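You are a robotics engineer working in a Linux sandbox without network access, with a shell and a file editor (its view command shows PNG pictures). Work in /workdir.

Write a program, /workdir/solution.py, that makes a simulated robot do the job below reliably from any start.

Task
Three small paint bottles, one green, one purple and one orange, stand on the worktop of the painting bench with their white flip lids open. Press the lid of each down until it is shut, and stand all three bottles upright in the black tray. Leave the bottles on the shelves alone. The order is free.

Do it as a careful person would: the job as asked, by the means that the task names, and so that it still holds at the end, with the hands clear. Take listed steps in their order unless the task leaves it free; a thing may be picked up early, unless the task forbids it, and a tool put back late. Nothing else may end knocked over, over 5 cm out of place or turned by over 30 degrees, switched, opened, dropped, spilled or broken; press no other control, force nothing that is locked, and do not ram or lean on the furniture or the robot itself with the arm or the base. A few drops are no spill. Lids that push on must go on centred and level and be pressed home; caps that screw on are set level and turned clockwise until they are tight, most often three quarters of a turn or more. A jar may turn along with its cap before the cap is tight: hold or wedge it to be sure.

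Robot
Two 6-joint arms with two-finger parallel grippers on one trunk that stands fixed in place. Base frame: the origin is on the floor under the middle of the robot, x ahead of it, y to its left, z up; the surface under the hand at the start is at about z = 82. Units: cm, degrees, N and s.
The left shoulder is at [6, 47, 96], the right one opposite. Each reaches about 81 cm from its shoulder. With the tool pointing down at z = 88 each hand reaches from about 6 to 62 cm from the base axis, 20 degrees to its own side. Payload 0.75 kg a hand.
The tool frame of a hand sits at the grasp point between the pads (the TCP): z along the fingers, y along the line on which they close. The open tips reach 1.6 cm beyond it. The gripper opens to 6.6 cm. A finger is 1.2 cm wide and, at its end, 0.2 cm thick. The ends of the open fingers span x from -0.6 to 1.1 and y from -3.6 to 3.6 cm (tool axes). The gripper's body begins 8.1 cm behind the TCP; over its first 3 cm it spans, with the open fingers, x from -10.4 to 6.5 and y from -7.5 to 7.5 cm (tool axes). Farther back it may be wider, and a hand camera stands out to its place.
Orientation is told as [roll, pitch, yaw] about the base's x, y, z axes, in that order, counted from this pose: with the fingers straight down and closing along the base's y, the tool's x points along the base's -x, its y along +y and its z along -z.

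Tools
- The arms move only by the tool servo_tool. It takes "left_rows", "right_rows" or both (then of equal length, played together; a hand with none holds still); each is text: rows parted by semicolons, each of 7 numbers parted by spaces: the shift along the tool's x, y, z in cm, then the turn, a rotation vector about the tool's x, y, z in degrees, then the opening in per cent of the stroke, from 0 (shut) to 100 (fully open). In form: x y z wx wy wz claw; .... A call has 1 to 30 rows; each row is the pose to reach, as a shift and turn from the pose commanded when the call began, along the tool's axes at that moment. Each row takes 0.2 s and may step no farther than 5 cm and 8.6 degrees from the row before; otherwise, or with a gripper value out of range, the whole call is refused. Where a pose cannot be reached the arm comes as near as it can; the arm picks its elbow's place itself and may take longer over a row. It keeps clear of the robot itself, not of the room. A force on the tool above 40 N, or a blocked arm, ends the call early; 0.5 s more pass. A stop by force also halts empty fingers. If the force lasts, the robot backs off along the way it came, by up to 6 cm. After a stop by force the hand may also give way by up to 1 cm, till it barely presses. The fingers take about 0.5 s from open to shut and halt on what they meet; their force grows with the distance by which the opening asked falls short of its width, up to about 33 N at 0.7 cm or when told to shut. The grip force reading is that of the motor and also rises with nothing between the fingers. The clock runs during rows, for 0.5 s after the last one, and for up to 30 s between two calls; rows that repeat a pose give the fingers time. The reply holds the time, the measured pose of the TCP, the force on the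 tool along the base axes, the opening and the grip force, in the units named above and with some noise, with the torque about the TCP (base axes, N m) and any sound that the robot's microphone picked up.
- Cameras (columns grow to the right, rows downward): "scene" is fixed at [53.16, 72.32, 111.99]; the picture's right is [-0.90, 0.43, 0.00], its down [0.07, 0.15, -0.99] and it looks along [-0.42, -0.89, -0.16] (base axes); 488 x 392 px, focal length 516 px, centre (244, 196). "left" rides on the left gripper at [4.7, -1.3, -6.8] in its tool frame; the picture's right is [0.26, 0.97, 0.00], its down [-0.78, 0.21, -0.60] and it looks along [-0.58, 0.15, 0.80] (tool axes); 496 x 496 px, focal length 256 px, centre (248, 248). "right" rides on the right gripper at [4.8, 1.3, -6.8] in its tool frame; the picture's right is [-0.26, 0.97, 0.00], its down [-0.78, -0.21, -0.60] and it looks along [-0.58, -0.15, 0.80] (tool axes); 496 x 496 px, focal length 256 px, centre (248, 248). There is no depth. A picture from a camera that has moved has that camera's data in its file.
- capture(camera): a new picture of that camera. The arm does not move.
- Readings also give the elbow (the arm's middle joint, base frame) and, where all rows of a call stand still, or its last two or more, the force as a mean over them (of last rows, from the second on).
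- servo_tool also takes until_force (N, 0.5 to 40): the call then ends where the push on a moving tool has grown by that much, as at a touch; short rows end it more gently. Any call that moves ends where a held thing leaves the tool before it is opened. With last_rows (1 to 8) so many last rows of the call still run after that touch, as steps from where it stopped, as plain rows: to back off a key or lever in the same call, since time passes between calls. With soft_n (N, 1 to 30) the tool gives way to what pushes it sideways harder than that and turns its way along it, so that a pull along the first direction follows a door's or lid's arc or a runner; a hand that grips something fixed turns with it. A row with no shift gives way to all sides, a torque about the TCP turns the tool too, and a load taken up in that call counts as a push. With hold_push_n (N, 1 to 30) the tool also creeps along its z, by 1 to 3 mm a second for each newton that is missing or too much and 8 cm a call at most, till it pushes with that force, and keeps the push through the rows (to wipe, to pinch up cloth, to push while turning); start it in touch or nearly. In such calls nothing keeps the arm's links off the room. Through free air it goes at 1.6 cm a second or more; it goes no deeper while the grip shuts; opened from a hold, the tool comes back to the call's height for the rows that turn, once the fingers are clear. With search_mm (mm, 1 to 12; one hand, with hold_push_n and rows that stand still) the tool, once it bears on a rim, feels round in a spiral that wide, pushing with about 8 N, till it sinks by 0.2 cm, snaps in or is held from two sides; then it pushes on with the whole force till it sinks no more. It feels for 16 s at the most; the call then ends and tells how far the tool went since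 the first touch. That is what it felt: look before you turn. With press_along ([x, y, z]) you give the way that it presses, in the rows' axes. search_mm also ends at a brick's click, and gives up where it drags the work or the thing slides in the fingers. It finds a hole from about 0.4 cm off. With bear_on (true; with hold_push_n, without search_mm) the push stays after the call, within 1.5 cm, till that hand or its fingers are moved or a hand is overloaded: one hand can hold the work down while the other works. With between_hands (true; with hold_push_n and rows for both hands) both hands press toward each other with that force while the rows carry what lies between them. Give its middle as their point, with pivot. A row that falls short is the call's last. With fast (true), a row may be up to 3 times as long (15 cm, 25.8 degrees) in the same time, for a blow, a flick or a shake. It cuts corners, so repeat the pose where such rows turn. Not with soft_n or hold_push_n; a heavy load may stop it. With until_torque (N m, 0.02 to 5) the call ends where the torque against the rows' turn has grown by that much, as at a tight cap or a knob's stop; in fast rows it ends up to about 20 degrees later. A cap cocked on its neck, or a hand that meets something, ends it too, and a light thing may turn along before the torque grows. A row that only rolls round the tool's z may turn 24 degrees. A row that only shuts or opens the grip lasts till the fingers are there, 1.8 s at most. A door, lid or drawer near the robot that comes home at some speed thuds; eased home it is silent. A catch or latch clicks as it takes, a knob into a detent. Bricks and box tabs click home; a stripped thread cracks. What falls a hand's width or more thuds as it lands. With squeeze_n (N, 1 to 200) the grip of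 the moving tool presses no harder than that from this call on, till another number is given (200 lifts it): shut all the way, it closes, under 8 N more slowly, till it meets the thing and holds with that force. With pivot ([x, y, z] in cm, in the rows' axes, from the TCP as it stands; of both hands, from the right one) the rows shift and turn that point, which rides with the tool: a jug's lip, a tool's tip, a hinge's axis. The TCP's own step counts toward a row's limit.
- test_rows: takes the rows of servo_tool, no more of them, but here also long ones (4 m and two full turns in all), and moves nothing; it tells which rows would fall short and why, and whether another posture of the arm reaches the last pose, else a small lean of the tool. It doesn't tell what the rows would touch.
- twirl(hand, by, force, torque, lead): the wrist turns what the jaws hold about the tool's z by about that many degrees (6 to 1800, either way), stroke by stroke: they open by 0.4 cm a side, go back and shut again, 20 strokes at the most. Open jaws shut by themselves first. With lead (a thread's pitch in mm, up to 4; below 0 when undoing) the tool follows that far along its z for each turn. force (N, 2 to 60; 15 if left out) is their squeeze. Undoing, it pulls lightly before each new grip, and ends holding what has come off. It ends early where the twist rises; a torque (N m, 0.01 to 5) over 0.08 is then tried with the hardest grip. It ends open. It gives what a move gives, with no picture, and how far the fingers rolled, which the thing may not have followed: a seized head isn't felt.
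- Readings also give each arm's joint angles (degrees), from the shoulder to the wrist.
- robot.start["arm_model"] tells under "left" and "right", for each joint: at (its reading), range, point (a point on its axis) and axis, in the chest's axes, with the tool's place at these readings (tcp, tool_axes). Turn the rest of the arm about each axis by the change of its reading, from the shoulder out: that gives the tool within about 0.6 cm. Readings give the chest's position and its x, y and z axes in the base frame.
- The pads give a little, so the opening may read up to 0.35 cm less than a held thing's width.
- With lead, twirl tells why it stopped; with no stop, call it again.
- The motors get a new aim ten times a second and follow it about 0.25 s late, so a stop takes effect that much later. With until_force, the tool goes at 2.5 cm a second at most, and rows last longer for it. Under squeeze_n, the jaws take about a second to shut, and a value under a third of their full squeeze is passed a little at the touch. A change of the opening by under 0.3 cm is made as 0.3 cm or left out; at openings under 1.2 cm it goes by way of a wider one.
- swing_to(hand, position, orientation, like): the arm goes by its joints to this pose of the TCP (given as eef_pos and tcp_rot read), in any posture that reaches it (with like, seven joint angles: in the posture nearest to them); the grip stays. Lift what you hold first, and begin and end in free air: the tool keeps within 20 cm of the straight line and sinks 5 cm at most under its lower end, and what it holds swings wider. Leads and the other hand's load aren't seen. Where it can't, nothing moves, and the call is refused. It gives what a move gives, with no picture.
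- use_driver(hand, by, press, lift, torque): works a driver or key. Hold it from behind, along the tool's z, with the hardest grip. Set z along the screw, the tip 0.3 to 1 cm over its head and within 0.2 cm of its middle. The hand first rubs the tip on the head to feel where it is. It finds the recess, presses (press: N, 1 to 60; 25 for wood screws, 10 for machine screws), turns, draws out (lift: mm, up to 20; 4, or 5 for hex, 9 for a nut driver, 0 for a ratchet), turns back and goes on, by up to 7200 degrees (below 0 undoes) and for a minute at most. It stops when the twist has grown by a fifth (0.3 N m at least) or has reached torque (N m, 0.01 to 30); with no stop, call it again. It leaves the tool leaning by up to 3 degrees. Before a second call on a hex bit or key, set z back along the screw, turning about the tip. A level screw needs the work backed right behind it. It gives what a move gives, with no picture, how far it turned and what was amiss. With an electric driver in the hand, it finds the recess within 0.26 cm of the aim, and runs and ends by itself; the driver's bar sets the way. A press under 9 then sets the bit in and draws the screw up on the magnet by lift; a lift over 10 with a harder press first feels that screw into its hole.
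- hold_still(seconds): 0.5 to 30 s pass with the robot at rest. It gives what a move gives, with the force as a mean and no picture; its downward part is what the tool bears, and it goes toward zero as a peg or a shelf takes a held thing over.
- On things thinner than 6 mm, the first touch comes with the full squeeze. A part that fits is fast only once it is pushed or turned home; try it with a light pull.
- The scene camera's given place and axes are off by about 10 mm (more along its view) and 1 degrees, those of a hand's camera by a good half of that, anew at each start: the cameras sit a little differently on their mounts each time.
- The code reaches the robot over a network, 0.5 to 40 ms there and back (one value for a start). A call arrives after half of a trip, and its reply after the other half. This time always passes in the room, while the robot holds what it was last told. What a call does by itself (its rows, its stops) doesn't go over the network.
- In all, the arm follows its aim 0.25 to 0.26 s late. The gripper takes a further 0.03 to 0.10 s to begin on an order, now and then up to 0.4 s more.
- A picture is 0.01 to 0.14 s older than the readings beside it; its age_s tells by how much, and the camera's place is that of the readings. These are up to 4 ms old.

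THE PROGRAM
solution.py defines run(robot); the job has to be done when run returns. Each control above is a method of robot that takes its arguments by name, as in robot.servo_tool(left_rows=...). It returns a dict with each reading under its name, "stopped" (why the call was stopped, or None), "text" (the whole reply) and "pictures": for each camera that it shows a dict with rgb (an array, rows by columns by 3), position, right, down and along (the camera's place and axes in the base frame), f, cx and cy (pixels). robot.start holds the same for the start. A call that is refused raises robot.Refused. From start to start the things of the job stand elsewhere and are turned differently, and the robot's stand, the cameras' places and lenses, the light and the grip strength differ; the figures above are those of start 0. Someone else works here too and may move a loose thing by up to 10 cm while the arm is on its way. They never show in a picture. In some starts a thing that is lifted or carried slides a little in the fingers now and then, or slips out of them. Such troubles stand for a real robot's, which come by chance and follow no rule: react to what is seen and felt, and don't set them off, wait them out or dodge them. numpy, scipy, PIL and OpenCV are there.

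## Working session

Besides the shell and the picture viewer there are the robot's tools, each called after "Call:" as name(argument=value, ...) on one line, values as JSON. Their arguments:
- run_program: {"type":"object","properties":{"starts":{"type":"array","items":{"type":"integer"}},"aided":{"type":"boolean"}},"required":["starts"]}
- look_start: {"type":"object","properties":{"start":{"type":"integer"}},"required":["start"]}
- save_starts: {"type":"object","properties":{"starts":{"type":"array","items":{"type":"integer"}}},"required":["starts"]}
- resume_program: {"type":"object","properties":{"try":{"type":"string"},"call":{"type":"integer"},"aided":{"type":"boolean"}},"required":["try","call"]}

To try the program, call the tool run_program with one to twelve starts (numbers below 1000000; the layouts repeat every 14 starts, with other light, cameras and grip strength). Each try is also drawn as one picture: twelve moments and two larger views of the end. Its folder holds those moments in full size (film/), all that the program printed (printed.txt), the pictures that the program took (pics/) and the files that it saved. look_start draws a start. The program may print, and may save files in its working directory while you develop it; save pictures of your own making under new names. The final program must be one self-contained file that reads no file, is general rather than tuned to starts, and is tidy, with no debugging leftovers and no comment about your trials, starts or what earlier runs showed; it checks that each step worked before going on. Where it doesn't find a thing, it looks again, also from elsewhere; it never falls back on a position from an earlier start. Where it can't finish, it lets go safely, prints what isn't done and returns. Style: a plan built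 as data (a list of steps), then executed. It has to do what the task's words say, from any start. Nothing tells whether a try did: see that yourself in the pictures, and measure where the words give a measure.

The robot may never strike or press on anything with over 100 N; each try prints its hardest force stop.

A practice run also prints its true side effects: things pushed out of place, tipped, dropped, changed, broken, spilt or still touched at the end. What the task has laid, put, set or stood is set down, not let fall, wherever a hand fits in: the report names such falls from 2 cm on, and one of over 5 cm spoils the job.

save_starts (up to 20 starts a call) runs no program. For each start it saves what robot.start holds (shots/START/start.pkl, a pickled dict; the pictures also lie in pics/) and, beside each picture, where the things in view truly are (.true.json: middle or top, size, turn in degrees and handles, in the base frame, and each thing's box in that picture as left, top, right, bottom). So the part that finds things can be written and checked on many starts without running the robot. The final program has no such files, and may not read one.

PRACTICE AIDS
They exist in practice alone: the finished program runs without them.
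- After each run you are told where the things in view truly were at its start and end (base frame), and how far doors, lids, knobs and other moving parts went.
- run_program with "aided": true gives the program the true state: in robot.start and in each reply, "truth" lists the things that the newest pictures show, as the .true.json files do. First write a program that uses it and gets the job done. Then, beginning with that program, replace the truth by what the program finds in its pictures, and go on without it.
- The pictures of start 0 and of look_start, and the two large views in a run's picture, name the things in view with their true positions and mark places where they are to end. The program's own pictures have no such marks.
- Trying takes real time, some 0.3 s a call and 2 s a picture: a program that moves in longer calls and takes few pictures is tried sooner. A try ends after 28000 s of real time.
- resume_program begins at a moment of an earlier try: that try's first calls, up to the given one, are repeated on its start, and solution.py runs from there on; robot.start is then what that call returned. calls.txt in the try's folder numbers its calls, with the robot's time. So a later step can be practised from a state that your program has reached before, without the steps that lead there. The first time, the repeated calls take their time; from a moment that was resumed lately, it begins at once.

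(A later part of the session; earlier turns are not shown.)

```bash
cd /workdir/dev; cat task.py
```

```text
# ---------------------------------------------------------------- the hands

TRAVEL_HEIGHT = 96.5            # a travelling hand stays above this, clear of all that stands on the bench
HAND_BOXES = np.array([[[-10.4, -7.5, -30.0], [6.5, 7.5, -8.1]], [[2.7, -3.3, -8.1], [6.7, 3.3, -5.8]]])
HAND_CORNERS = np.vstack([grid(box[:, 0], np.linspace(*box[:, 1], 3), box[1:, 2]) for box in HAND_BOXES])


def box_distance(points, boxes):
    outside = np.maximum(boxes[:, None, 0] - points, points - boxes[:, None, 1]).clip(min=0)
    return np.linalg.norm(outside, axis=2).min()


def apart(a, b):
    """The distance between places, seen from above."""
    return np.linalg.norm((a - b)[..., :2], axis=-1)


class Hand(Arm):
    """An arm with its camera."""

    def __init__(self, robot, side):
        super().__init__(robot, side)
        shot = robot.start["pictures"][side]
        self.camera = self.rot.T @ (np.array(shot["position"]) - self.p)
        self.sight = self.rot.T @ unit(np.array(shot["along"]) - 0.5 * np.array(shot["down"]))
        self.correction = np.zeros(6)
        self.rest = np.array([30.0, 45.0 * np.sign(self.kin.shoulder[1]), 110.0])

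    def shot(self):
        return self.robot.capture(camera=self.side)["pictures"][self.side]

    def picture(self, corrected=True):
        return Picture(self.shot(), corrected * self.correction, finger_parts(self.p, self.rot, self.width, back=7.5))

    def calibrate(self, pictures):
        """Find how the camera sits from where the open fingers show. Returns whether they were found."""
        picture = pictures[-1]
        picture.tone = np.max([other.tone for other in pictures], axis=0)
        dark = ramp(picture.tone[:, :, 0], math.log(125), math.log(100))
        fingers = finger_parts(self.p, self.rot, self.width)
        picture.clear[:] = 0
        for finger in fingers:
            cv2.circle(picture.clear, np.int32(picture.project(finger[0])), 120, 1.0, -1)

        def shape(x):
            seen = (np.array(fingers) - picture.position) @ picture.axes.T
            return list(picture.position + (seen - x[:3]) @ turn(x[3:]).T @ picture.axes)

        sigma = [0.5, 0.5, 1.2, 0.5, 0.5, 0.5]
        fits = [fit_outline(picture, shape, sigma, [dark, dark], (30, 20, 12, 6, 4, 3, 3), start)
                for start in grid([-0.4, 0.4], [-0.3, 0.6], np.arange(-2.0, 2.1), [0], [0], [0])]
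        correction, found = max(fits, key=lambda fit: fit[1][:, 1].sum())
        support = (found[:, 1] / (found[:, 0] + 1)).min()
        if support > 0.5:
            self.correction = correction
        return support > 0.85

    def reaches(self, p, rot, margin=3.0):
        return self.kin.margin(self.kin.solve(p, rot)) > margin

    def bearing(self, p):
        return angle_of(p - self.kin.shoulder)

    def distance(self, p):
        return apart(p, self.kin.shoulder)

    def raised(self, p, rot):
        """The pose lifted to travel height, and drawn in as far as that takes."""
        lowest = p[2] + min((HAND_CORNERS @ rot[2]).min(), TIP * rot[2, 2] - 3.6 * abs(rot[2, 1]))
        p = p + UP * max(0.0, TRAVEL_HEIGHT - lowest)
        for back in np.arange(0.0, 10.0, 0.5):
            if self.reaches(p - back * heading(self.bearing(p)), rot, 0.5):
                return p - back * heading(self.bearing(p)), rot
        return p, rot

    def travel(self, p, rot, **options):
        """Go to a pose over the tops of everything."""
        first, last = self.raised(self.p, self.rot), self.raised(p, rot)
        a, b = self.kin.solve(*first, self.q), self.kin.solve(*last)
        if self.kin.margin(a) < 0 or self.kin.margin(b) < 0:
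            raise Trouble("a pose is out of the %s arm's reach" % self.side)
        count = 1 + int(max(np.linalg.norm(last[0] - first[0]) / 3.0, np.abs(b - a).max() / 7.0))
        poses = [self.raised(*self.kin.pose(q)) for q in np.linspace(a, b, count + 1)]
        poses += [(point, rot) for point in np.linspace(last[0], p, 2 + int(np.linalg.norm(last[0] - p) / 1.5))[1:]]
        self.expect(self.follow(poses, **options))

    def go(self, p, rot=None, **options):
        self.expect(self.move(p, rot, **options))

    def expect(self, stopped):
        if stopped:
            raise Trouble("the %s arm was %s" % (self.side, stopped))

    def back_out(self, distance):
        """Draw the fingers straight back, as far of the way as the arm can."""
        for way in np.arange(distance, 0.0, -1.0):
            if self.reaches(self.p - way * self.rot[:, 2], self.rot, 0.5):
                return self.go(self.p - way * self.rot[:, 2], step=1.2)

    def park(self):
        if np.linalg.norm(self.p - self.rest) > 3:
            self.travel(self.rest, tool_axes(0), opening=FULL_OPENING)

    def view(self, target, distance, slant, swing=0.0):
        """Put the camera where the target shows above the fingers, seen at a slant from the vertical."""
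        for elbow, share, more in grid([52.0, 0.0], [1.0, 0.5, 0.0], np.arange(0, 45, 5)):
            rot = tool_axes(self.bearing(target) + share * swing, 10.0 - slant - more)
            p, _ = self.raised(target - rot @ (distance * self.sight + self.camera), rot)
            if self.reaches(p, rot) and self.kin.solve(p, rot)[2] > elbow:
                return self.travel(p, rot, opening=FULL_OPENING)
        raise Trouble("the %s camera cannot be brought to bear" % self.side)


# ---------------------------------------------------------------- what is known of the bench

SURVEY = [(38, 22), (38, -24), (36, 0), (49, 22), (49, -26), (38, 42), (38, -44), (50, 0), (52, 42), (52, -44),
          (27, 20), (27, -20), (27, 0)]
GROUND = grid(np.arange(10.0, 76.0), np.arange(-70.0, 71.0), [TABLE]).reshape(66, 141, 3)
LID_ANGLES = (0.0, 15.0, 30.0, 45.0, 60.0, 80.0, LID_OPEN, 125.0, 148.0)
LID_SHUT = 10.0


class Bench:
    """The bottles, the tray and the free room, as the hands' cameras have seen them."""

    def __init__(self, hands):
        self.hands = hands
        self.bottles, self.tray = {}, None
        self.shut = set()
        self.doubts = dict.fromkeys(("tray",) + COLOURS, math.inf)
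        self.swings = {colour: itertools.cycle((0, 45, -45)) for colour in COLOURS}
        self.bare = np.zeros(GROUND.shape[:2], np.float32)
        self.free = np.zeros_like(self.bare)

    def take(self, hand):
        """Make room for a hand by parking the other."""
        for other in self.hands:
            if other is not hand:
                other.park()
        return hand

    def nearest_hand(self, p):
        return min(self.hands, key=lambda hand: hand.distance(p))

    def others(self, colour):
        return [bottle for name, bottle in self.bottles.items() if name != colour]

    def in_tray(self, bottle):
        return bottle.stands() and self.tray.holds(bottle.top, -BODY_RADIUS)

    def gaps(self, colour, spots):
        """How far some spots are from the nearest other bottle's axis."""
        spheres = np.vstack([np.full(3, 1000.0)] + [other.spheres() for other in self.others(colour)])
        return apart(spots[..., None, :], spheres).min(axis=-1)

    def floor(self, p):
        """The spot on the worktop or in the tray under a point."""
        return np.array([*p[:2], TABLE + Tray.FLOOR * self.tray.holds(p)])

    def free_room(self, points):
        """How far the worktop is bare around some points (rows by columns by 3)."""
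        return sample(self.free, (points - GROUND[0, 0])[..., 1::-1])

    def look(self, hand):
        """Take a picture, and add what it shows of bare worktop to the map of free room."""
        picture = hand.picture()
        near = np.linalg.norm(GROUND - picture.position, axis=2) < 55
        self.bare = np.maximum(self.bare, near * sample(picture.wood * picture.clear, picture.project(GROUND)))
        for bottle in self.bottles.values():
            self.bare[apart(GROUND[:, :, None], bottle.spheres()).min(axis=2) < 3.5] = 1
        known = self.bare if self.tray is None else np.maximum(self.bare, self.tray.holds(GROUND, 2.0))
        self.free = cv2.distanceTransform(np.uint8(cv2.blur(known, (3, 3)) > 0.45), cv2.DIST_L2, 5)
        return picture

    def record(self, picture, bottle):
        self.bottles[bottle.colour] = bottle.levelled()
        self.doubts[bottle.colour] = picture.doubt(bottle.top)
        return self.bottles[bottle.colour]

    def record_tray(self, picture, tray):
        self.tray = tray.levelled()
        self.doubts["tray"] = picture.doubt(tray.middle)

    def is_news(self, name, picture, old, new):
        """Whether a thing is seen better than before, or too far from its old place for an error of sight."""
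        doubt = picture.doubt(new)
        return doubt < self.doubts[name] or apart(new, old) > doubt + self.doubts[name]

    def note(self, picture, wanted=()):
        """Search a picture for the tray and the bottles. Returns the names of what it shows."""
        seen = set()
        for colour in COLOURS:
            old = self.bottles.get(colour)
            lids = [old.lid if old else LID_OPEN]
            if colour in wanted and colour not in self.shut:
                lids += [lid for lid in (LID_OPEN, 45.0, 0.0) if abs(lid - lids[0]) > 15]
            poses = (False, True) if old and (colour in wanted or not old.stands()) else (False,)
            fits = [fit for fit in (find_bottle(picture, colour, lids, lying) for lying in poses) if fit]
            new = max(fits, key=lambda fit: fit.edges).bottle if fits else None
            if new and np.linalg.norm(new.top - picture.position) < 45:
                seen.add(colour)
                if not old or new.stands() != old.stands() or self.is_news(colour, picture, old.top, new.top):
                    self.record(picture, new)
        tray = find_tray(picture)
        if tray:
            seen.add("tray")
            if not self.tray or self.is_news("tray", picture, self.tray.middle, tray.middle):
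                self.record_tray(picture, tray)
        return seen

    def search(self, names):
        """Look over the bench, first where these things last were. Returns those that were not found."""
        missing = set(names)
        last = {colour: bottle.waist() for colour, bottle in self.bottles.items()}
        if self.tray:
            last["tray"] = self.tray.middle
        spots = [last[name][:2] for name in sorted(missing & set(last))] + SURVEY
        spots = [np.array([x, y, TABLE + 4]) for x, y in spots]
        while missing and spots:
            if missing <= set(last):
                spots.sort(key=lambda spot: min(apart(spot, last[name]) for name in missing))
            spot = spots.pop(0)
            hand = self.take(self.nearest_hand(spot))
            hand.view(spot, 34.0, 35.0)
            missing -= self.note(self.look(hand), missing)
        return missing

    def track(self, picture, colour, reach, afresh=False):
        """Find a bottle again near where it was; None if it is not there. 'afresh', its lid may stand anyhow."""
        old = self.bottles[colour]
        distance = np.linalg.norm(old.top - picture.position)
        view = picture.without([part for other in self.others(colour) for part in other.parts()
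                                if np.linalg.norm(other.top - picture.position) < distance])
        slant = 3.5 if old.stands() else 8.0
        guesses, sigma = [old], [1, 1, 0.8, slant, slant, 3, 0.1 if colour in self.shut else 3]
        if afresh and colour not in self.shut:
            guesses += [Bottle(colour, old.top, old.axes @ turn([0, 0, angle]), lid)
                        for lid in LID_ANGLES for angle in (range(0, 360, 12) if lid else [0])]
            sigma[5:] = 12, 8
        new, areas, edges, support = best_fit(view, guesses, reach, sigma, lambda bottle: bottle.lid_change(old) / 10)
        paints = paint_areas(view, new)
        convincing = support > 0.48 and edges > 0 and max(areas, 0) + edges > 6.5 + 1.8 * apart(new.top, old.top)
        same = max(paints.values()) < 2 * paints[colour] + 1 and self.gaps(colour, new.top) > 2.0
        if convincing and same and new.stands() == old.stands() and not label_for_cap(view, new):
            return self.record(picture, new)
        return None

    def inspect(self, colour):
        """Look closely at a bottle, searching for it if need be."""
        for _ in range(4):
            waist = self.bottles[colour].waist()
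            hand = self.take(self.nearest_hand(waist))
            distance = 17.0 if self.bottles[colour].stands() else 22.0
            hand.view(waist + 1.5 * UP, distance, 28.0, next(self.swings[colour]))
            picture = self.look(hand)
            seen = self.note(picture)
            bottle = self.track(picture, colour, 3.0, afresh=True)
            if bottle and apart(bottle.waist(), waist) < 5:
                return bottle
            if colour not in seen:
                self.doubts[colour] = math.inf
                if self.search([colour]):
                    break
        raise Trouble("the %s bottle could not be made out" % colour)

    def inspect_tray(self, colour):
        """Look closely at the tray and the bottles in it, from the side on which a bottle waits."""
        for swing in (0, 40, -40):
            middle = self.tray.middle
            hand = self.take(self.nearest_hand(0.65 * middle + 0.35 * self.bottles[colour].top))
            hand.view(middle + 2 * UP, 29.0, 25.0, swing)
            picture = self.look(hand)
            self.doubts["tray"] = math.inf
            if "tray" not in self.note(picture):
                if self.search(["tray"]):
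                    raise Trouble("the tray was not found")
            elif apart(self.tray.middle, middle) < 5:
                self.track_in_tray(picture, colour)
                return

    def track_in_tray(self, picture, colour):
        """Sight the other bottles in the tray. Returns whether one of them is seen just where it was."""
        pairs = [(old, self.track(picture, old.colour, 2.5)) for old in self.others(colour) if self.in_tray(old)]
        return any(new and apart(new.top, old.top) < 1.2 for old, new in pairs)


# ---------------------------------------------------------------- planning the hands' poses

LID_PRESSABLE, LID_FOLDED = 58.0, 42.0
LID_SURPRISE = 20.0             # a lid seen this far from where it was expected calls for a new plan
LONGEST_STROKE = 33.0           # over a wider turn the hand strays from its reading enough to lift the bottle
PINCH_OPENING, GRASP_OPENING = 4.8, 5.2
CARRY_LIFT = 4.3                # of a carried bottle over the worktop: just over the tray's rim
FREE_STAGE, RIM_STAGE = 14.0, 2.5       # how far a bottle is carried between two checks


class OutOfReach(Trouble):
    """No hand can do a step with the bottle where it is."""


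def pinch_pose(bottle, flip, lean, roll):
    """Fingers on both sides of the lid; the hand leans toward the hinge and rolls in the lid's plane."""
    normal = bottle.axes @ turn([0, bottle.lid, 0]) @ UP
< truncated lines 306-595 >
...ok from each end of the stroke shows by how much.
        """
        hand, (pinch, stroke) = self.planner.fold(bottle)
        colour, (p, rot) = bottle.colour, pinch_pose(bottle, *pinch)
        from_end = self.approach(hand, colour, *folded_pose(bottle, p, rot, stroke), 5.5, PINCH_OPENING)
        from_start = self.approach(hand, colour, p + from_end.top - bottle.top, rot, 5.5, PINCH_OPENING)
        if from_start.lid_change(bottle) > LID_SURPRISE:
            return
        stray = np.clip(from_end.top - from_start.top, -1.0, 1.0)
        bottle = self.close_in(hand, from_start, lambda seen: pinch_pose(seen, *pinch), (5.5, 2.0))
        hand.grip(0.0, squeeze_n=22)
        if not 1.8 < hand.width < 3.0:
            raise Trouble("the %s bottle's lid was missed" % colour)
        poses = []
        for share in np.linspace(0, 1, 10)[1:]:
            p, rot = folded_pose(bottle, hand.p, hand.rot, share * stroke)
            push = (0.1 + 0.4 * share) * UP         # keeps the bottle on its foot
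            poses.append((p + share * stray - push, rot))
        hand.expect(hand.follow(poses, free=False))
        bottle.lid -= stroke
        hand.release(PINCH_OPENING)
        hand.back_out(5.0)

    def press(self, bottle):
        """Press the lid down along its arc with the shut fingers until it clicks."""
        hand, rot = self.planner.press(bottle)
        colour, clicks = bottle.colour, hand.clicks

        def above(seen):
            return press_pose(seen, rot, seen.lid)[0] + 0.8 * UP

        bottle = self.approach(hand, colour, above(bottle), rot, 3.5, FULL_OPENING)
        if bottle.lid > LID_PRESSABLE + 3:
            return
        hand.go(above(bottle) - 2.0 * rot[:, 2], rot, opening=0.0, step=0.7, rest=4)
        hand.go(above(bottle), rot, step=0.7, within=0.15)
        poses = [press_pose(bottle, rot, lid) for lid in np.linspace(bottle.lid, 0.0, 2 + int(abs(bottle.lid) / 5))]
        home = poses[-1][0]
        for depth in (0.3, 0.7, 1.1, 1.5, 1.9):
            hand.expect(hand.follow(poses + [(home - depth * UP, rot)], free=False))
            poses = []
            if hand.clicks > clicks or hand.p[2] - (home[2] - depth) > 1.2:
                break
        self.presses[colour] += 1
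        bottle.lid = 0.0
        hand.go(hand.p + 3.0 * UP, step=0.8)

    def pick(self, hand, bottle, rot):
        """Take a bottle by its waist and lift it."""
        colour = bottle.colour
        bottle = self.approach(hand, colour, *grasp_pose(bottle, rot), 8.0, GRASP_OPENING)
        bottle = self.close_in(hand, bottle, lambda seen: grasp_pose(seen, rot), (8.0, 4.0))
        hand.grip(0.0, squeeze_n=20)
        if not BODY_GRIP < hand.width < 3.6:
            raise Trouble("the %s bottle was missed" % colour)
        self.load = Load(hand, bottle, hand.picture())
        hand.go(hand.p + CARRY_LIFT * UP, step=1.0)
        self.check_load()

    def can_rest(self):
        """Whether the held bottle is over the spot it came from or over bare worktop."""
        bench, waist = self.bench, self.load.bottle().waist()
        room = min(bench.free_room(waist[None, None]).item(), bench.gaps(self.load.pose.colour, waist) - 2)
        return apart(waist, self.load.origin) < 2 or (room > 5 and not bench.tray.holds(waist, 4.0))

    def watch_load(self):
        """See how the bottle sits in the fingers. Returns the picture and how well the bottle matches it."""
        if not self.load.is_held():
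            raise Trouble("the %s bottle has slipped out" % self.load.pose.colour)
        picture = self.load.hand.picture()
        return picture, self.load.follow(picture)

    def check_load(self):
        """Make sure that the bottle sits well: one that has slid is better taken anew. Returns the picture."""
        colour = self.load.pose.colour
        picture, match = self.watch_load()
        if match < 0.45:
            raise Trouble("the %s bottle is not seen in the fingers" % colour)
        if self.load.has_slid() and self.can_rest() and self.failures[colour] < FAILURES // 2:
            raise Trouble("the %s bottle has slid in the fingers" % colour)
        return picture

    def righted(self, rot):
        """The turn of the hand, nearest to this one, that has the held bottle upright, or level if it rather lies."""
        axis = rot @ self.load.pose.axes[:, 2]
        return turn(righting(axis, UP if axis[2] > 0.55 else heading(angle_of(axis)))) @ rot

    def bring(self, spot, rot, check):
        """Take the held bottle over a spot, with a check after each stage. Returns what the last check gave."""
        load, hand = self.load, self.load.hand
        for stage in self.planner.route(load, spot, rot):
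            first, *rest = [load.hand_pose(*step) for step in stage]
            hand.expect(hand.follow(hand.line(*first, step=1.0) + rest))
            result = check()
        return result

    def set_down(self, spot):
        """Right the held bottle, lower it until the hand no longer follows its command, and let go."""
        load, hand = self.load, self.load.hand
        p, rot = load.hand_pose(spot + (CARRY_LIFT - Tray.FLOOR) * UP, self.righted(hand.rot))
        if apart(p, hand.p) > 1.0:
            hand.go(p, rot, step=0.8)
            if hand.width < BODY_GRIP:
                load.follow(hand.picture())
        p, rot = load.hand_pose(spot, self.righted(rot))
        hand.go(p + 1.0 * UP, rot, step=0.8, within=0.3)
        for depth in np.arange(0.5, 3.1, 0.5):
            hand.go(p - depth * UP, rot, step=0.3, free=False)
            if hand.p[2] - (p[2] - depth) > 0.35:
                break
        self.let_go()

    def let_go(self):
        load, hand = self.load, self.load.hand
        self.bench.bottles[load.pose.colour] = load.bottle().levelled()
        self.bench.doubts[load.pose.colour] = math.inf
        self.load = None
        hand.release(GRASP_OPENING)
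        hand.back_out(8.0)

    def sight_spot(self, picture, spot):
        """Sight the tray and its bottles from over a spot. Returns that spot, corrected, or None if it is no good."""
        bench, colour = self.bench, self.load.pose.colour
        local = (spot - bench.tray.middle) @ bench.tray.axes
        picture = picture.without(self.load.bottle().parts(), border=14)
        unmoved = bench.track_in_tray(picture, colour)
        view = picture.without([part for other in bench.others(colour) for part in other.parts()], border=14)
        tray = fit_tray(view, bench.tray, 0.1)
        if tray:
            bench.record_tray(view, tray)
        elif not unmoved and self.failures[colour] < 2:         # after that, the dark floor at the spot has to do
            raise Trouble("the tray is not where it was")
        spot = self.planner.nudge(self.load, bench.tray.point(local))
        if spot is not None:
            pixels = view.project(spot + rings((2.4, 0), (1.8, 0), (1.0, 0))[None])
            clear = sample(view.clear, pixels)
            if (clear * (1 - sample(view.dark, pixels))).sum() > 0.15 * clear.sum() + 1:
                raise Trouble("the spot in the tray is not free")
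        return spot

    def carry(self, bottle, spots):
        """Take a bottle to the best of some spots."""
        hand, grasp = self.planner.carry(bottle, spots)
        self.pick(hand, bottle, grasp)
        for _ in range(3):
            _, choice = self.planner.drop(hand, bottle, grasp, spots)
            if choice is None:
                break
            spot, rot = choice
            picture = self.bring(spot, self.righted(rot), self.check_load)
            if self.bench.tray.holds(spot):
                spot = self.sight_spot(picture, spot)
            if spot is not None:
                return self.set_down(spot)
        raise Trouble("no spot for the %s bottle can be reached" % bottle.colour)

    def stand_up(self, bottle):
        """Swing a lying bottle upright and set it on its foot."""
        hand, rot = self.planner.stand_up(bottle)
        self.pick(hand, bottle, rot)
        spot = self.bench.floor(self.load.origin)
        swing = righting(self.load.bottle().axes[:, 2], UP)
        hand.expect(hand.follow([self.load.hand_pose(spot + 2.5 * UP, turn(share * swing) @ hand.rot)
                                 for share in np.linspace(0, 1, 24)[1:]]))
        if hand.width < BODY_GRIP:          # the light falls on it anew now, so the width tells more than a picture
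            self.check_load()
        self.set_down(spot)

    def put_back(self):
        """Set the held bottle down where it is, where it was taken, or else on a roomy spot of the worktop."""
        load, hand = self.load, self.load.hand
        spots = [load.bottle().waist() if self.can_rest() else load.origin, load.origin]
        roomy = [spot for _, spot in self.planner.bench_spots(load.pose.colour)]
        for spot in map(self.bench.floor, spots + sorted(roomy, key=lambda spot: apart(spot, hand.p))[:3]):
            if not self.load or not load.is_held():
                break
            try:
                if apart(load.bottle().waist(), spot) > 2:
                    swing = turn([0, 0, hand.bearing(spot) - hand.bearing(hand.p)])
                    self.bring(spot, swing @ hand.rot, self.watch_load)
                self.watch_load()
                self.set_down(spot)
            except Trouble as trouble:
                print("put_back: %s" % trouble)
        if self.load and load.is_held():
            hand.move(hand.p - (load.bottle().lowest() - self.bench.floor(hand.p)[2]) * UP, step=0.4, free=False)
        if self.load:
            self.let_go()

    def recover(self):
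        """Set down what is held, and draw the hands back."""
        self.planner.shunned += [(hand.p, hand.rot) for hand in self.hands]
        if self.load:
            self.put_back()
        for hand in self.hands:
            if hand.p[2] < TRAVEL_HEIGHT:
                hand.grip(max(hand.opening, PINCH_OPENING))
                hand.back_out(6.0)

    # ------------------------------------------------------------ the steps

    def calibrate_cameras(self):
        self.clear_hands()
        for hand in self.hands:
            pictures = []
            for yaw, pitch in ((0, 0), (-35, -12), (25, 10), (-60, 5)):
                hand.travel(hand.rest, tool_axes(yaw * np.sign(hand.rest[1]), pitch), opening=FULL_OPENING)
                pictures.append(hand.picture(corrected=False))
                if len(pictures) > 1 and hand.calibrate(pictures):
                    break

    def find_things(self):
        names = ["tray"] + self.colours_in_play()
        missing = self.bench.search([name for name in names if self.bench.doubts[name] == math.inf])
        if "tray" in missing:
            raise Trouble("the tray was not found")
        for colour in missing:
            self.failures[colour] += FAILURES // 2

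    def set_aside_for(self, action, colour, *arguments):
        """Do something with a bottle; where no hand can, first move it to a roomier spot."""
        try:
            action(self.bench.bottles[colour], *arguments)
        except OutOfReach:
            self.carry(self.bench.bottles[colour], self.planner.bench_spots)
            action(self.bench.inspect(colour), *arguments)

    def make_ready(self, colour):
        """Look at the bottle, and stand it up if it has fallen over."""
        if not self.bench.inspect(colour).stands():
            self.set_aside_for(self.stand_up, colour)
            if not self.bench.inspect(colour).stands():
                raise Trouble("the %s bottle does not stand" % colour)

    def shut_lid(self, colour):
        tries = itertools.count()
        while colour not in self.bench.shut:
            if next(tries) == 10:
                raise Trouble("the %s bottle's lid is not shut" % colour)
            clicks, presses = sum(hand.clicks for hand in self.hands), self.presses[colour]
            self.set_aside_for(self.fold if self.bench.bottles[colour].lid > LID_PRESSABLE else self.press, colour)
            if sum(hand.clicks for hand in self.hands) > clicks:
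                self.bench.shut.add(colour)
                self.bench.bottles[colour].lid = 0.0
            elif self.presses[colour] > presses:
                bottle = self.bench.inspect(colour)
                if not bottle.stands():
                    raise Trouble("the %s bottle has fallen over" % colour)
                if bottle.lid < LID_SHUT and presses:
                    self.bench.shut.add(colour)

    def put_in_tray(self, colour):
        if not self.bench.in_tray(self.bench.bottles[colour]):
            self.bench.inspect_tray(colour)
            self.set_aside_for(self.carry, colour, self.planner.tray_spots)
        self.confirm(colour)

    def confirm(self, colour):
        self.done.discard(colour)
        if not self.bench.in_tray(self.bench.inspect(colour)):
            raise Trouble("the %s bottle does not stand in the tray" % colour)
        self.done.add(colour)

    def clear_hands(self):
        for hand in self.hands:
            hand.park()

    # ------------------------------------------------------------ the plan

    def colours_in_play(self):
        return [colour for colour in COLOURS if self.failures[colour] < FAILURES]

    def plan(self):
        """The steps still to be done; the bottle nearest to the tray goes first and clears the way for the next."""
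        bottles, tray = self.bench.bottles, self.bench.tray
        colours = [colour for colour in self.colours_in_play() if colour in bottles]
        colours.sort(key=lambda colour: (self.failures[colour] // 2, apart(bottles[colour].top, tray.middle)))
        steps = [(step, colour) for colour in colours if colour not in self.done
                 for step in (self.make_ready, self.shut_lid, self.put_in_tray)]
        return steps + [(self.confirm, colour) for colour in colours]


def run(robot):
    job = Job(robot)

    def execute(steps):
        """Carry out steps until one fails. Returns whether all worked."""
        for step, *colour in steps:
            try:
                step(*colour)
            except Exception as trouble:        # whatever went wrong, the hands are made safe and the plan is made anew
                print("%s: %s" % (step.__name__, trouble))
                if colour:
                    job.failures[colour[0]] += 1
                if step != job.recover:
                    execute([(job.recover,)])
                return False
        return True

    execute([(job.calibrate_cameras,)])
    for _ in range(ROUNDS):
        if execute([(job.find_things,)]) and execute(job.plan()) and job.done >= set(job.colours_in_play()):
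            break
    execute([(job.clear_hands,)])
    for colour in COLOURS:
        if colour not in job.bench.shut:
            print("Not done: the %s bottle's lid is not shut." % colour)
        if colour not in job.done:
            print("Not done: the %s bottle does not stand in the tray." % colour)
```

```bash
cd /workdir/dev; sed -n 300,600p task.py
```

```text
    """No hand can do a step with the bottle where it is."""


def pinch_pose(bottle, flip, lean, roll):
    """Fingers on both sides of the lid; the hand leans toward the hinge and rolls in the lid's plane."""
    normal = bottle.axes @ turn([0, bottle.lid, 0]) @ UP
    rot = turn(roll * normal) @ bottle.axes @ turn([0, lean, 0]) @ turn([0, 0, flip]) @ TOOL_DOWN
    return bottle.on_lid([0, 0, 0.4]) - 1.0 * rot[:, 2], rot


def folded_pose(bottle, p, rot, angle):
    hinge, swing = bottle.point(HINGE), turn(-angle * bottle.axes[:, 1])
    return hinge + swing @ (p - hinge), swing @ rot


def press_pose(bottle, rot, lid):
    """The shut fingers' tip on the lid's top, near its front."""
    normal = bottle.axes @ turn([0, lid, 0]) @ UP
    tip = bottle.on_lid([-0.55, 0, 0.8], lid) + normal * (np.abs(normal @ rot) @ [0.5, 0.15, 0])
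    return tip - TIP * rot[:, 2], rot


def grasp_pose(bottle, rot):
    """Fingers on both sides of the waist; a lying bottle is taken square, with the tips clear of the worktop."""
    if bottle.stands():
        return bottle.waist(), rot
    across = unit(np.cross(bottle.axes[:, 2], UP))
    rot = turn(righting(rot[:, 1], across * np.sign(across @ rot[:, 1]))) @ rot
    return bottle.waist() - 0.8 * rot[:, 2], rot


class Planner:
    """Chooses, for each thing to be done, the hand and the pose with the most room."""

    def __init__(self, bench):
        self.bench, self.hands = bench, bench.hands
        self.shunned = []           # poses in which something went wrong

    def cost(self, hand, poses, colour, opening, slack=0.0, carried=False):
        """How awkward the worst of some poses at a bottle is; infinite if one is out of reach or touches something."""
        half = opening / 2
        boxes = np.vstack([HAND_BOXES, [[[-1.2, -half - 0.8, -2.0], [1.5, half + 0.8, TIP]],
                                        [[-2.4, -half - 2.0, -8.1], [3.2, half + 2.0, -2.0]]]])
        worst, q = 0.0, None
        for p, rot in poses:
            q = hand.kin.solve(p, rot, q)
            margin = hand.kin.margin(q)
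            if margin < 4 - 6 * slack:
                return math.inf
            corners = p + HAND_CORNERS @ rot.T
            gap = (corners[:, 2] - TABLE - 1.0 - Tray.HEIGHT * self.bench.tray.holds(corners, 2.0)).min()
            for name, bottle in self.bench.bottles.items():
                if not (carried and name == colour):
                    spheres = (bottle.spheres() - p) @ rot
                    gap = min(gap, box_distance(spheres, HAND_BOXES if name == colour else boxes) - BODY_RADIUS)
            if gap < 0.7 - slack:
                return math.inf
            clutter = ramp(self.bench.free_room(corners[None])[0], 3.0, 0.0) * ramp(corners[:, 0], 25.0, 30.0)
            low = ramp(corners[:, 2], 95.0, 88.0) * (8 + 120 * clutter)
            stretch = ramp(q[2], 62.0, 30.0)        # a straight elbow turns its friction into a large force reading
            again = sum(ramp(np.trace(rot.T @ bad), 2.7, 2.95) for place, bad in self.shunned if apart(p, place) < 5)
            worst = max(worst, 15 * ramp(margin, 14.0, 4.0) + 50 * stretch + 25 * ramp(gap, 2.0, 0.5)
                        + low.max() + 25 * again)
        return worst

    def cheapest(self, options, colour, opening, carried=False):
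        """Of options (bias, hand, poses, choice), the least sum of bias and cost, with its hand and choice."""
        best = (math.inf, None, None)
        for bias, hand, poses, choice in sorted(options, key=lambda option: option[0]):
            if bias >= best[0]:
                break
            total = bias + self.cost(hand, poses, colour, opening, carried=carried)
            if total < best[0]:
                best = total, hand, choice
        return best

    def choose(self, options, colour, opening):
        _, hand, choice = self.cheapest(options, colour, opening)
        if hand is None:
            raise OutOfReach("no hand can get at the %s bottle" % colour)
        return hand, choice

    def fold(self, bottle):
        """The hand, its pinch and the angle of the stroke that swing the lid forward."""
        def poses(p, rot, stroke):
            yield p - 5.5 * rot[:, 2], rot
            for angle in np.linspace(0, stroke, 4):
                last, last_rot = folded_pose(bottle, p, rot, angle)
                yield last, last_rot
            yield last - 5.5 * last_rot[:, 2], last_rot

        needed, options = bottle.lid - LID_FOLDED, []
        needed /= math.ceil(needed / LONGEST_STROKE)
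        for pinch in grid([0, 180], np.arange(-30, 51, 5), [0, -15, 15, -30, 30]):
            p, rot = pinch_pose(bottle, *pinch)
            for hand, stroke in itertools.product(self.hands, {needed, min(needed, 20.0)}):
                bias = abs(pinch[1] - stroke / 2) / 2 + abs(pinch[2]) + pinch[0] / 60 + 2 * (needed - stroke)
                options.append((bias + hand.distance(p) / 2, hand, poses(p, rot, stroke), (pinch, stroke)))
        return self.choose(options, bottle.colour, PINCH_OPENING)

    def press(self, bottle):
        """The hand and its turn for pressing the lid; its camera is to see the lid from the side."""
        options = []
        for hand, (lean, swing) in itertools.product(self.hands, grid(np.arange(0, 51, 10), np.arange(-180, 180, 15))):
            rot = tool_axes(hand.bearing(bottle.top) + swing, -lean)
            first, last = press_pose(bottle, rot, bottle.lid)[0], press_pose(bottle, rot, 0.0)[0]
            bias = lean + abs(swing) / 15 + 12 * abs(rot[:, 1] @ bottle.axes[:, 1]) + hand.distance(bottle.top) / 2
            options.append((bias, hand, [(first - 6 * rot[:, 2], rot), (first, rot), (last - 2 * UP, rot)], rot))
        return self.choose(options, bottle.colour, 0.0)

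    @staticmethod
    def visit(p, rot):
        """The poses by which a hand comes to a bottle and lifts it, or sets it down and leaves it."""
        return [(p + shift, rot) for shift in (-8 * rot[:, 2], -4 * rot[:, 2], -0.5 * UP, (CARRY_LIFT + 0.3) * UP)]

    def ways_up(self, bottle, hands, leans):
        """Options for taking a lying bottle and swinging it upright where it is."""
        swing, along = righting(bottle.axes[:, 2], UP), turn([0, 0, angle_of(bottle.axes[:, 2])])
        for hand, (flip, lean) in itertools.product(hands, grid([0, 180], leans)):
            p, rot = grasp_pose(bottle, along @ turn([0, lean, 0]) @ turn([0, 0, flip]) @ TOOL_DOWN)
            end = np.array([*p[:2], TABLE + BOTTLE_HEIGHT - GRASP_DEPTH + 0.4])
            arc = [(p + share * (end - p) + CARRY_LIFT * UP, turn(share * swing) @ rot)
                   for share in np.linspace(0, 1, 5)]
            yield hand.distance(p) / 2, hand, self.visit(p, rot) + arc + self.visit(end, arc[-1][1]), rot

    def stand_up(self, bottle):
        """The hand and its turn at the grasp for standing a bottle up."""
        return self.choose(self.ways_up(bottle, self.hands, np.arange(20, 46, 3)), bottle.colour, GRASP_OPENING)

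    def tray_spots(self, colour):
        """Free spots in the tray with their biases: room is kept for bottles still to come, near to their hands."""
        def crowding(gaps):
            return 30 * ramp(gaps, 8.0, 5.2) + 60 * ramp(gaps, 5.4, 4.6) + 1000 * (gaps < 4.6)

        tray, others = self.bench.tray, self.bench.others(colour)
        local = np.vstack([grid(np.linspace(-6.6, 6.6, 7), [-2.8, 0, 2.8], [Tray.FLOOR]),
                           grid([-7.7, 7.7], [-3.7, 3.7], [Tray.FLOOR])])
        spots, waiting = tray.point(local), [other for other in others if not tray.holds(other.top)]
        own = np.abs(local[:, 1]) + 30 * (tray.inset(spots) < 4)
        own += sum(crowding(apart(spots[:, None], other.spheres()).min(axis=1)) for other in others)
        ways = grid(*[np.arange(len(spots))] * (1 + len(waiting))).T
        totals = own[ways].sum(axis=0)
        totals += sum(crowding(apart(spots[a], spots[b])) for a, b in itertools.combinations(ways, 2))
        for other, way in zip(waiting, ways[1:]):
            distances = self.bench.nearest_hand(other.top).distance(spots[way])
            totals += 0.5 * distances + 4 * np.maximum(distances - 54, 0)
        biases = totals.reshape(len(spots), -1).min(axis=1)
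        return [(bias - biases.min(), spot) for bias, spot, first in zip(biases, spots, own) if first < 1000]

    def bench_spots(self, colour):
        """Roomy spots on the worktop, as near to the tray as that allows."""
        tray, spots = self.bench.tray, grid(np.arange(28.0, 45.0, 4), np.arange(-48.0, 49.0, 4), [TABLE])
        room = np.minimum(self.bench.free_room(spots[None])[0], self.bench.gaps(colour, spots) - 3)
        biases = apart(spots, tray.middle) + np.abs(spots[:, 0] - 36)
        biases += 60 * ramp(room, 10.0, 5.0) + 30 * tray.holds(spots, 9.0)
        return [(biases[k], spots[k]) for k in np.argsort(biases) if room[k] > 5 and not tray.holds(spots[k], 6.0)][:12]

    def drop(self, hand, bottle, rot, spots):
        """The cheapest of some spots for a bottle that is taken with this turn: the cost, the spot and the turn there.

        A lying bottle is laid across the arm's bearing, so that it can be stood up next.
        """
        options, foot = [], np.array([*bottle.waist()[:2], bottle.lowest()])
        front = angle_of(-rot[:, 0] if bottle.stands() else bottle.axes[:, 2])
        swings = np.arange(-120, 121, 15) if bottle.stands() else (-95, -70, 70, 95)
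        for (bias, spot), swing in itertools.product(spots(bottle.colour), swings):
            yaw = turn([0, 0, hand.bearing(spot) + swing - front])
            there = bottle.moved(yaw, foot, spot)
            if not bottle.stands():
                bias += self.cheapest(self.ways_up(there, [hand], [32]), bottle.colour, GRASP_OPENING, carried=True)[0]
            options.append((bias + abs(swing) / 10, hand, self.visit(*grasp_pose(there, yaw @ rot)), (spot, yaw @ rot)))
        total, _, choice = self.cheapest(options, bottle.colour, GRASP_OPENING, carried=True)
        return total, choice

    def nudge(self, load, wanted):
        """A roomy spot in the tray, near a wanted one and a short way from the held bottle; None if there is none."""
        hand, colour, steps = load.hand, load.pose.colour, np.arange(-3.0, 3.1, 0.25)
        spots = grid(steps, steps, [0]) + [*load.bottle().waist()[:2], wanted[2]]
        insets, gaps = self.bench.tray.inset(spots), self.bench.gaps(colour, spots)
        crowding = ramp(insets, 4.2, 2.8) ** 2 + ramp(gaps, 5.6, 4.0) ** 2
        for k in np.argsort(apart(spots, wanted) + 8 * crowding):
            poses = self.visit(*load.hand_pose(spots[k], hand.rot))
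            if crowding[k] < 1 and self.cost(hand, poses, colour, GRASP_OPENING, slack=0.6, carried=True) < math.inf:
                return spots[k]
        return None

    def carry(self, bottle, spots):
        """The hand and its turn at the grasp with which a bottle can go to one of some spots."""
        best, along = (math.inf,), angle_of(bottle.axes[:, 2])
        for lean, hand in itertools.product(range(10, 41, 5) if bottle.stands() else (0, 15, -15, 30), self.hands):
            if abs(lean) >= best[0]:
                continue
            bearing, options = hand.bearing(bottle.top), []
            for yaw in bearing + np.arange(-120, 121, 15) if bottle.stands() else (along, along + 180):
                p, rot = grasp_pose(bottle, tool_axes(yaw, -lean))
                options.append((abs(lean) + abs(wrap(yaw - bearing)) / 10, hand, self.visit(p, rot), rot))
            total, _, rot = self.cheapest(options, bottle.colour, GRASP_OPENING)
            if total < best[0]:
                total += self.drop(hand, bottle, rot, spots)[0]
                if total < best[0]:
                    best = total, hand, rot
        if best[0] == math.inf:
            raise OutOfReach("no hand can carry the %s bottle there" % bottle.colour)
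        return best[1:]

    def stages(self, way, rot, swing):
        """Cut a way, along which the hand turns by a swing, into stages.

        They are short at the tray's rim: a bottle that slides down there pushes the tray until the stage ends.
        """
        along = np.append(0, np.cumsum(apart(way[1:], way[:-1]) + 1e-6))

        def places(shares):
            return np.transpose([np.interp(shares * along[-1], along, values) for values in way.T])

        fine = np.linspace(0, 1, 200)
        longest = np.where(np.abs(self.bench.tray.inset(places(fine))) < 2.8, RIM_STAGE, FREE_STAGE)
        count = np.cumsum(np.maximum(along[-1] / longest, np.linalg.norm(swing) / 50)) / len(fine)
        ends = np.interp(np.linspace(0, count[-1], 2 + int(count[-1])), count, fine)
        for first, last in zip(ends, ends[1:]):
            rows = min(15, 6 + int((last - first) * max(along[-1], np.linalg.norm(swing) / 4)))
            shares = first + (last - first) * (1 - np.cos(np.linspace(0, math.pi, rows)[1:])) / 2
            yield [(place, turn(share * swing) @ rot) for place, share in zip(places(shares), shares)]

    def route(self, load, spot, rot):
        """The stages (lists of places and turns) that take a held bottle over a spot, low and round other things."""
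        hand, colour, start = load.hand, load.pose.colour, load.bottle().waist()
        vias = np.vstack([(start + spot) / 2, grid(np.arange(22.0, 60.0, 2), np.arange(-56.0, 57.0, 2), [TABLE])])
        ways = np.concatenate([np.linspace(start, vias, 16, axis=1), np.linspace(vias, spot, 16, axis=1)], axis=1)
        ways[:, :, 2] = TABLE + CARRY_LIFT
        toll = 1 + 4 * ramp(self.bench.free_room(ways), 9.0, 1.0) ** 2
        gaps = self.bench.gaps(colour, ways) - (0 if load.bottle().stands() else 4)
        toll += 8 * ramp(gaps, 6.5, 4.5) + 200 * ramp(gaps, 4.8, 3.8)
        lengths = np.linalg.norm(np.diff(ways, axis=1), axis=2)
        swing = turn_of(rot @ hand.rot.T)
        swings = [swing] if np.linalg.norm(swing) < 90 else [swing, swing - 360 * unit(swing)]
        for k, swing in itertools.product(np.argsort((lengths * toll[:, 1:]).sum(axis=1))[:150], swings):
            stages = list(self.stages(ways[k], hand.rot, swing))
            poses = (load.hand_pose(*step) for stage in stages for step in stage)
            if self.cost(hand, poses, colour, 2 * BODY_RADIUS, slack=0.5, carried=True) < math.inf:
                return stages
        raise Trouble("there is no way to carry the %s bottle" % colour)


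# ---------------------------------------------------------------- the job

FAILURES, ROUNDS = 10, 24       # a bottle is given up after so many failed steps, the job after so many plans


class Job:
    """The steps of the work, and the handling they are made of."""

    def __init__(self, robot):
        self.hands = [Hand(robot, "left"), Hand(robot, "right")]
        self.bench = Bench(self.hands)
        self.planner = Planner(self.bench)
        self.load = None
        self.done = set()
        self.presses = dict.fromkeys(COLOURS, 0)
        self.failures = dict.fromkeys(COLOURS, 0)

    # ------------------------------------------------------------ handling

    def sight(self, hand, colour, reach, afresh=False):
        bottle = self.bench.track(self.bench.look(hand), colour, reach, afresh)
        if bottle is None:
            self.bench.doubts[colour] = math.inf
            raise Trouble("the %s bottle is not where it was" % colour)
        return bottle

    def approach(self, hand, colour, p, rot, gap, opening):
        """Go to a gap's distance from a pose, and look at the bottle from there."""
        self.bench.take(hand).travel(p - gap * rot[:, 2], rot, opening=opening)
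        return self.sight(hand, colour, 3.0, afresh=True)

    def close_in(self, hand, bottle, pose_for, gaps):
        """Go on to a pose at a bottle, along the fingers, looking again after each move aside and at each gap."""
        for gap, next_gap in zip(gaps, gaps[1:] + (0.0,)):
            for _ in range(2):
                p, rot = pose_for(bottle)
                if np.linalg.norm(np.cross(p - hand.p, rot[:, 2])) < 0.7:
                    break
                hand.go(p - gap * rot[:, 2], rot, step=1.2)
                bottle = self.sight(hand, bottle.colour, 1.5)
            p, rot = pose_for(bottle)
            if self.planner.cost(hand, [(p, rot)], bottle.colour, hand.opening, slack=0.6) == math.inf:
                raise Trouble("there is no room for the hand at the %s bottle" % bottle.colour)
            hand.go(p - next_gap * rot[:, 2], rot, step=1.0, within=0.15)
            if next_gap:
                bottle = self.sight(hand, bottle.colour, 1.5)
        return bottle

    def fold(self, bottle):
        """Swing the lid forward between the fingers: pushed from behind, it would tip the bottle over.

        As the hand turns it strays from its reading; a look from each end of the stroke shows by how much.
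        """
        hand, (pinch, stroke) = self.planner.fold(bottle)
        colour, (p, rot) = bottle.colour, pinch_pose(bottle, *pinch)
        from_end = self.approach(hand, colour, *folded_pose(bottle, p, rot, stroke), 5.5, PINCH_OPENING)
        from_start = self.approach(hand, colour, p + from_end.top - bottle.top, rot, 5.5, PINCH_OPENING)
```

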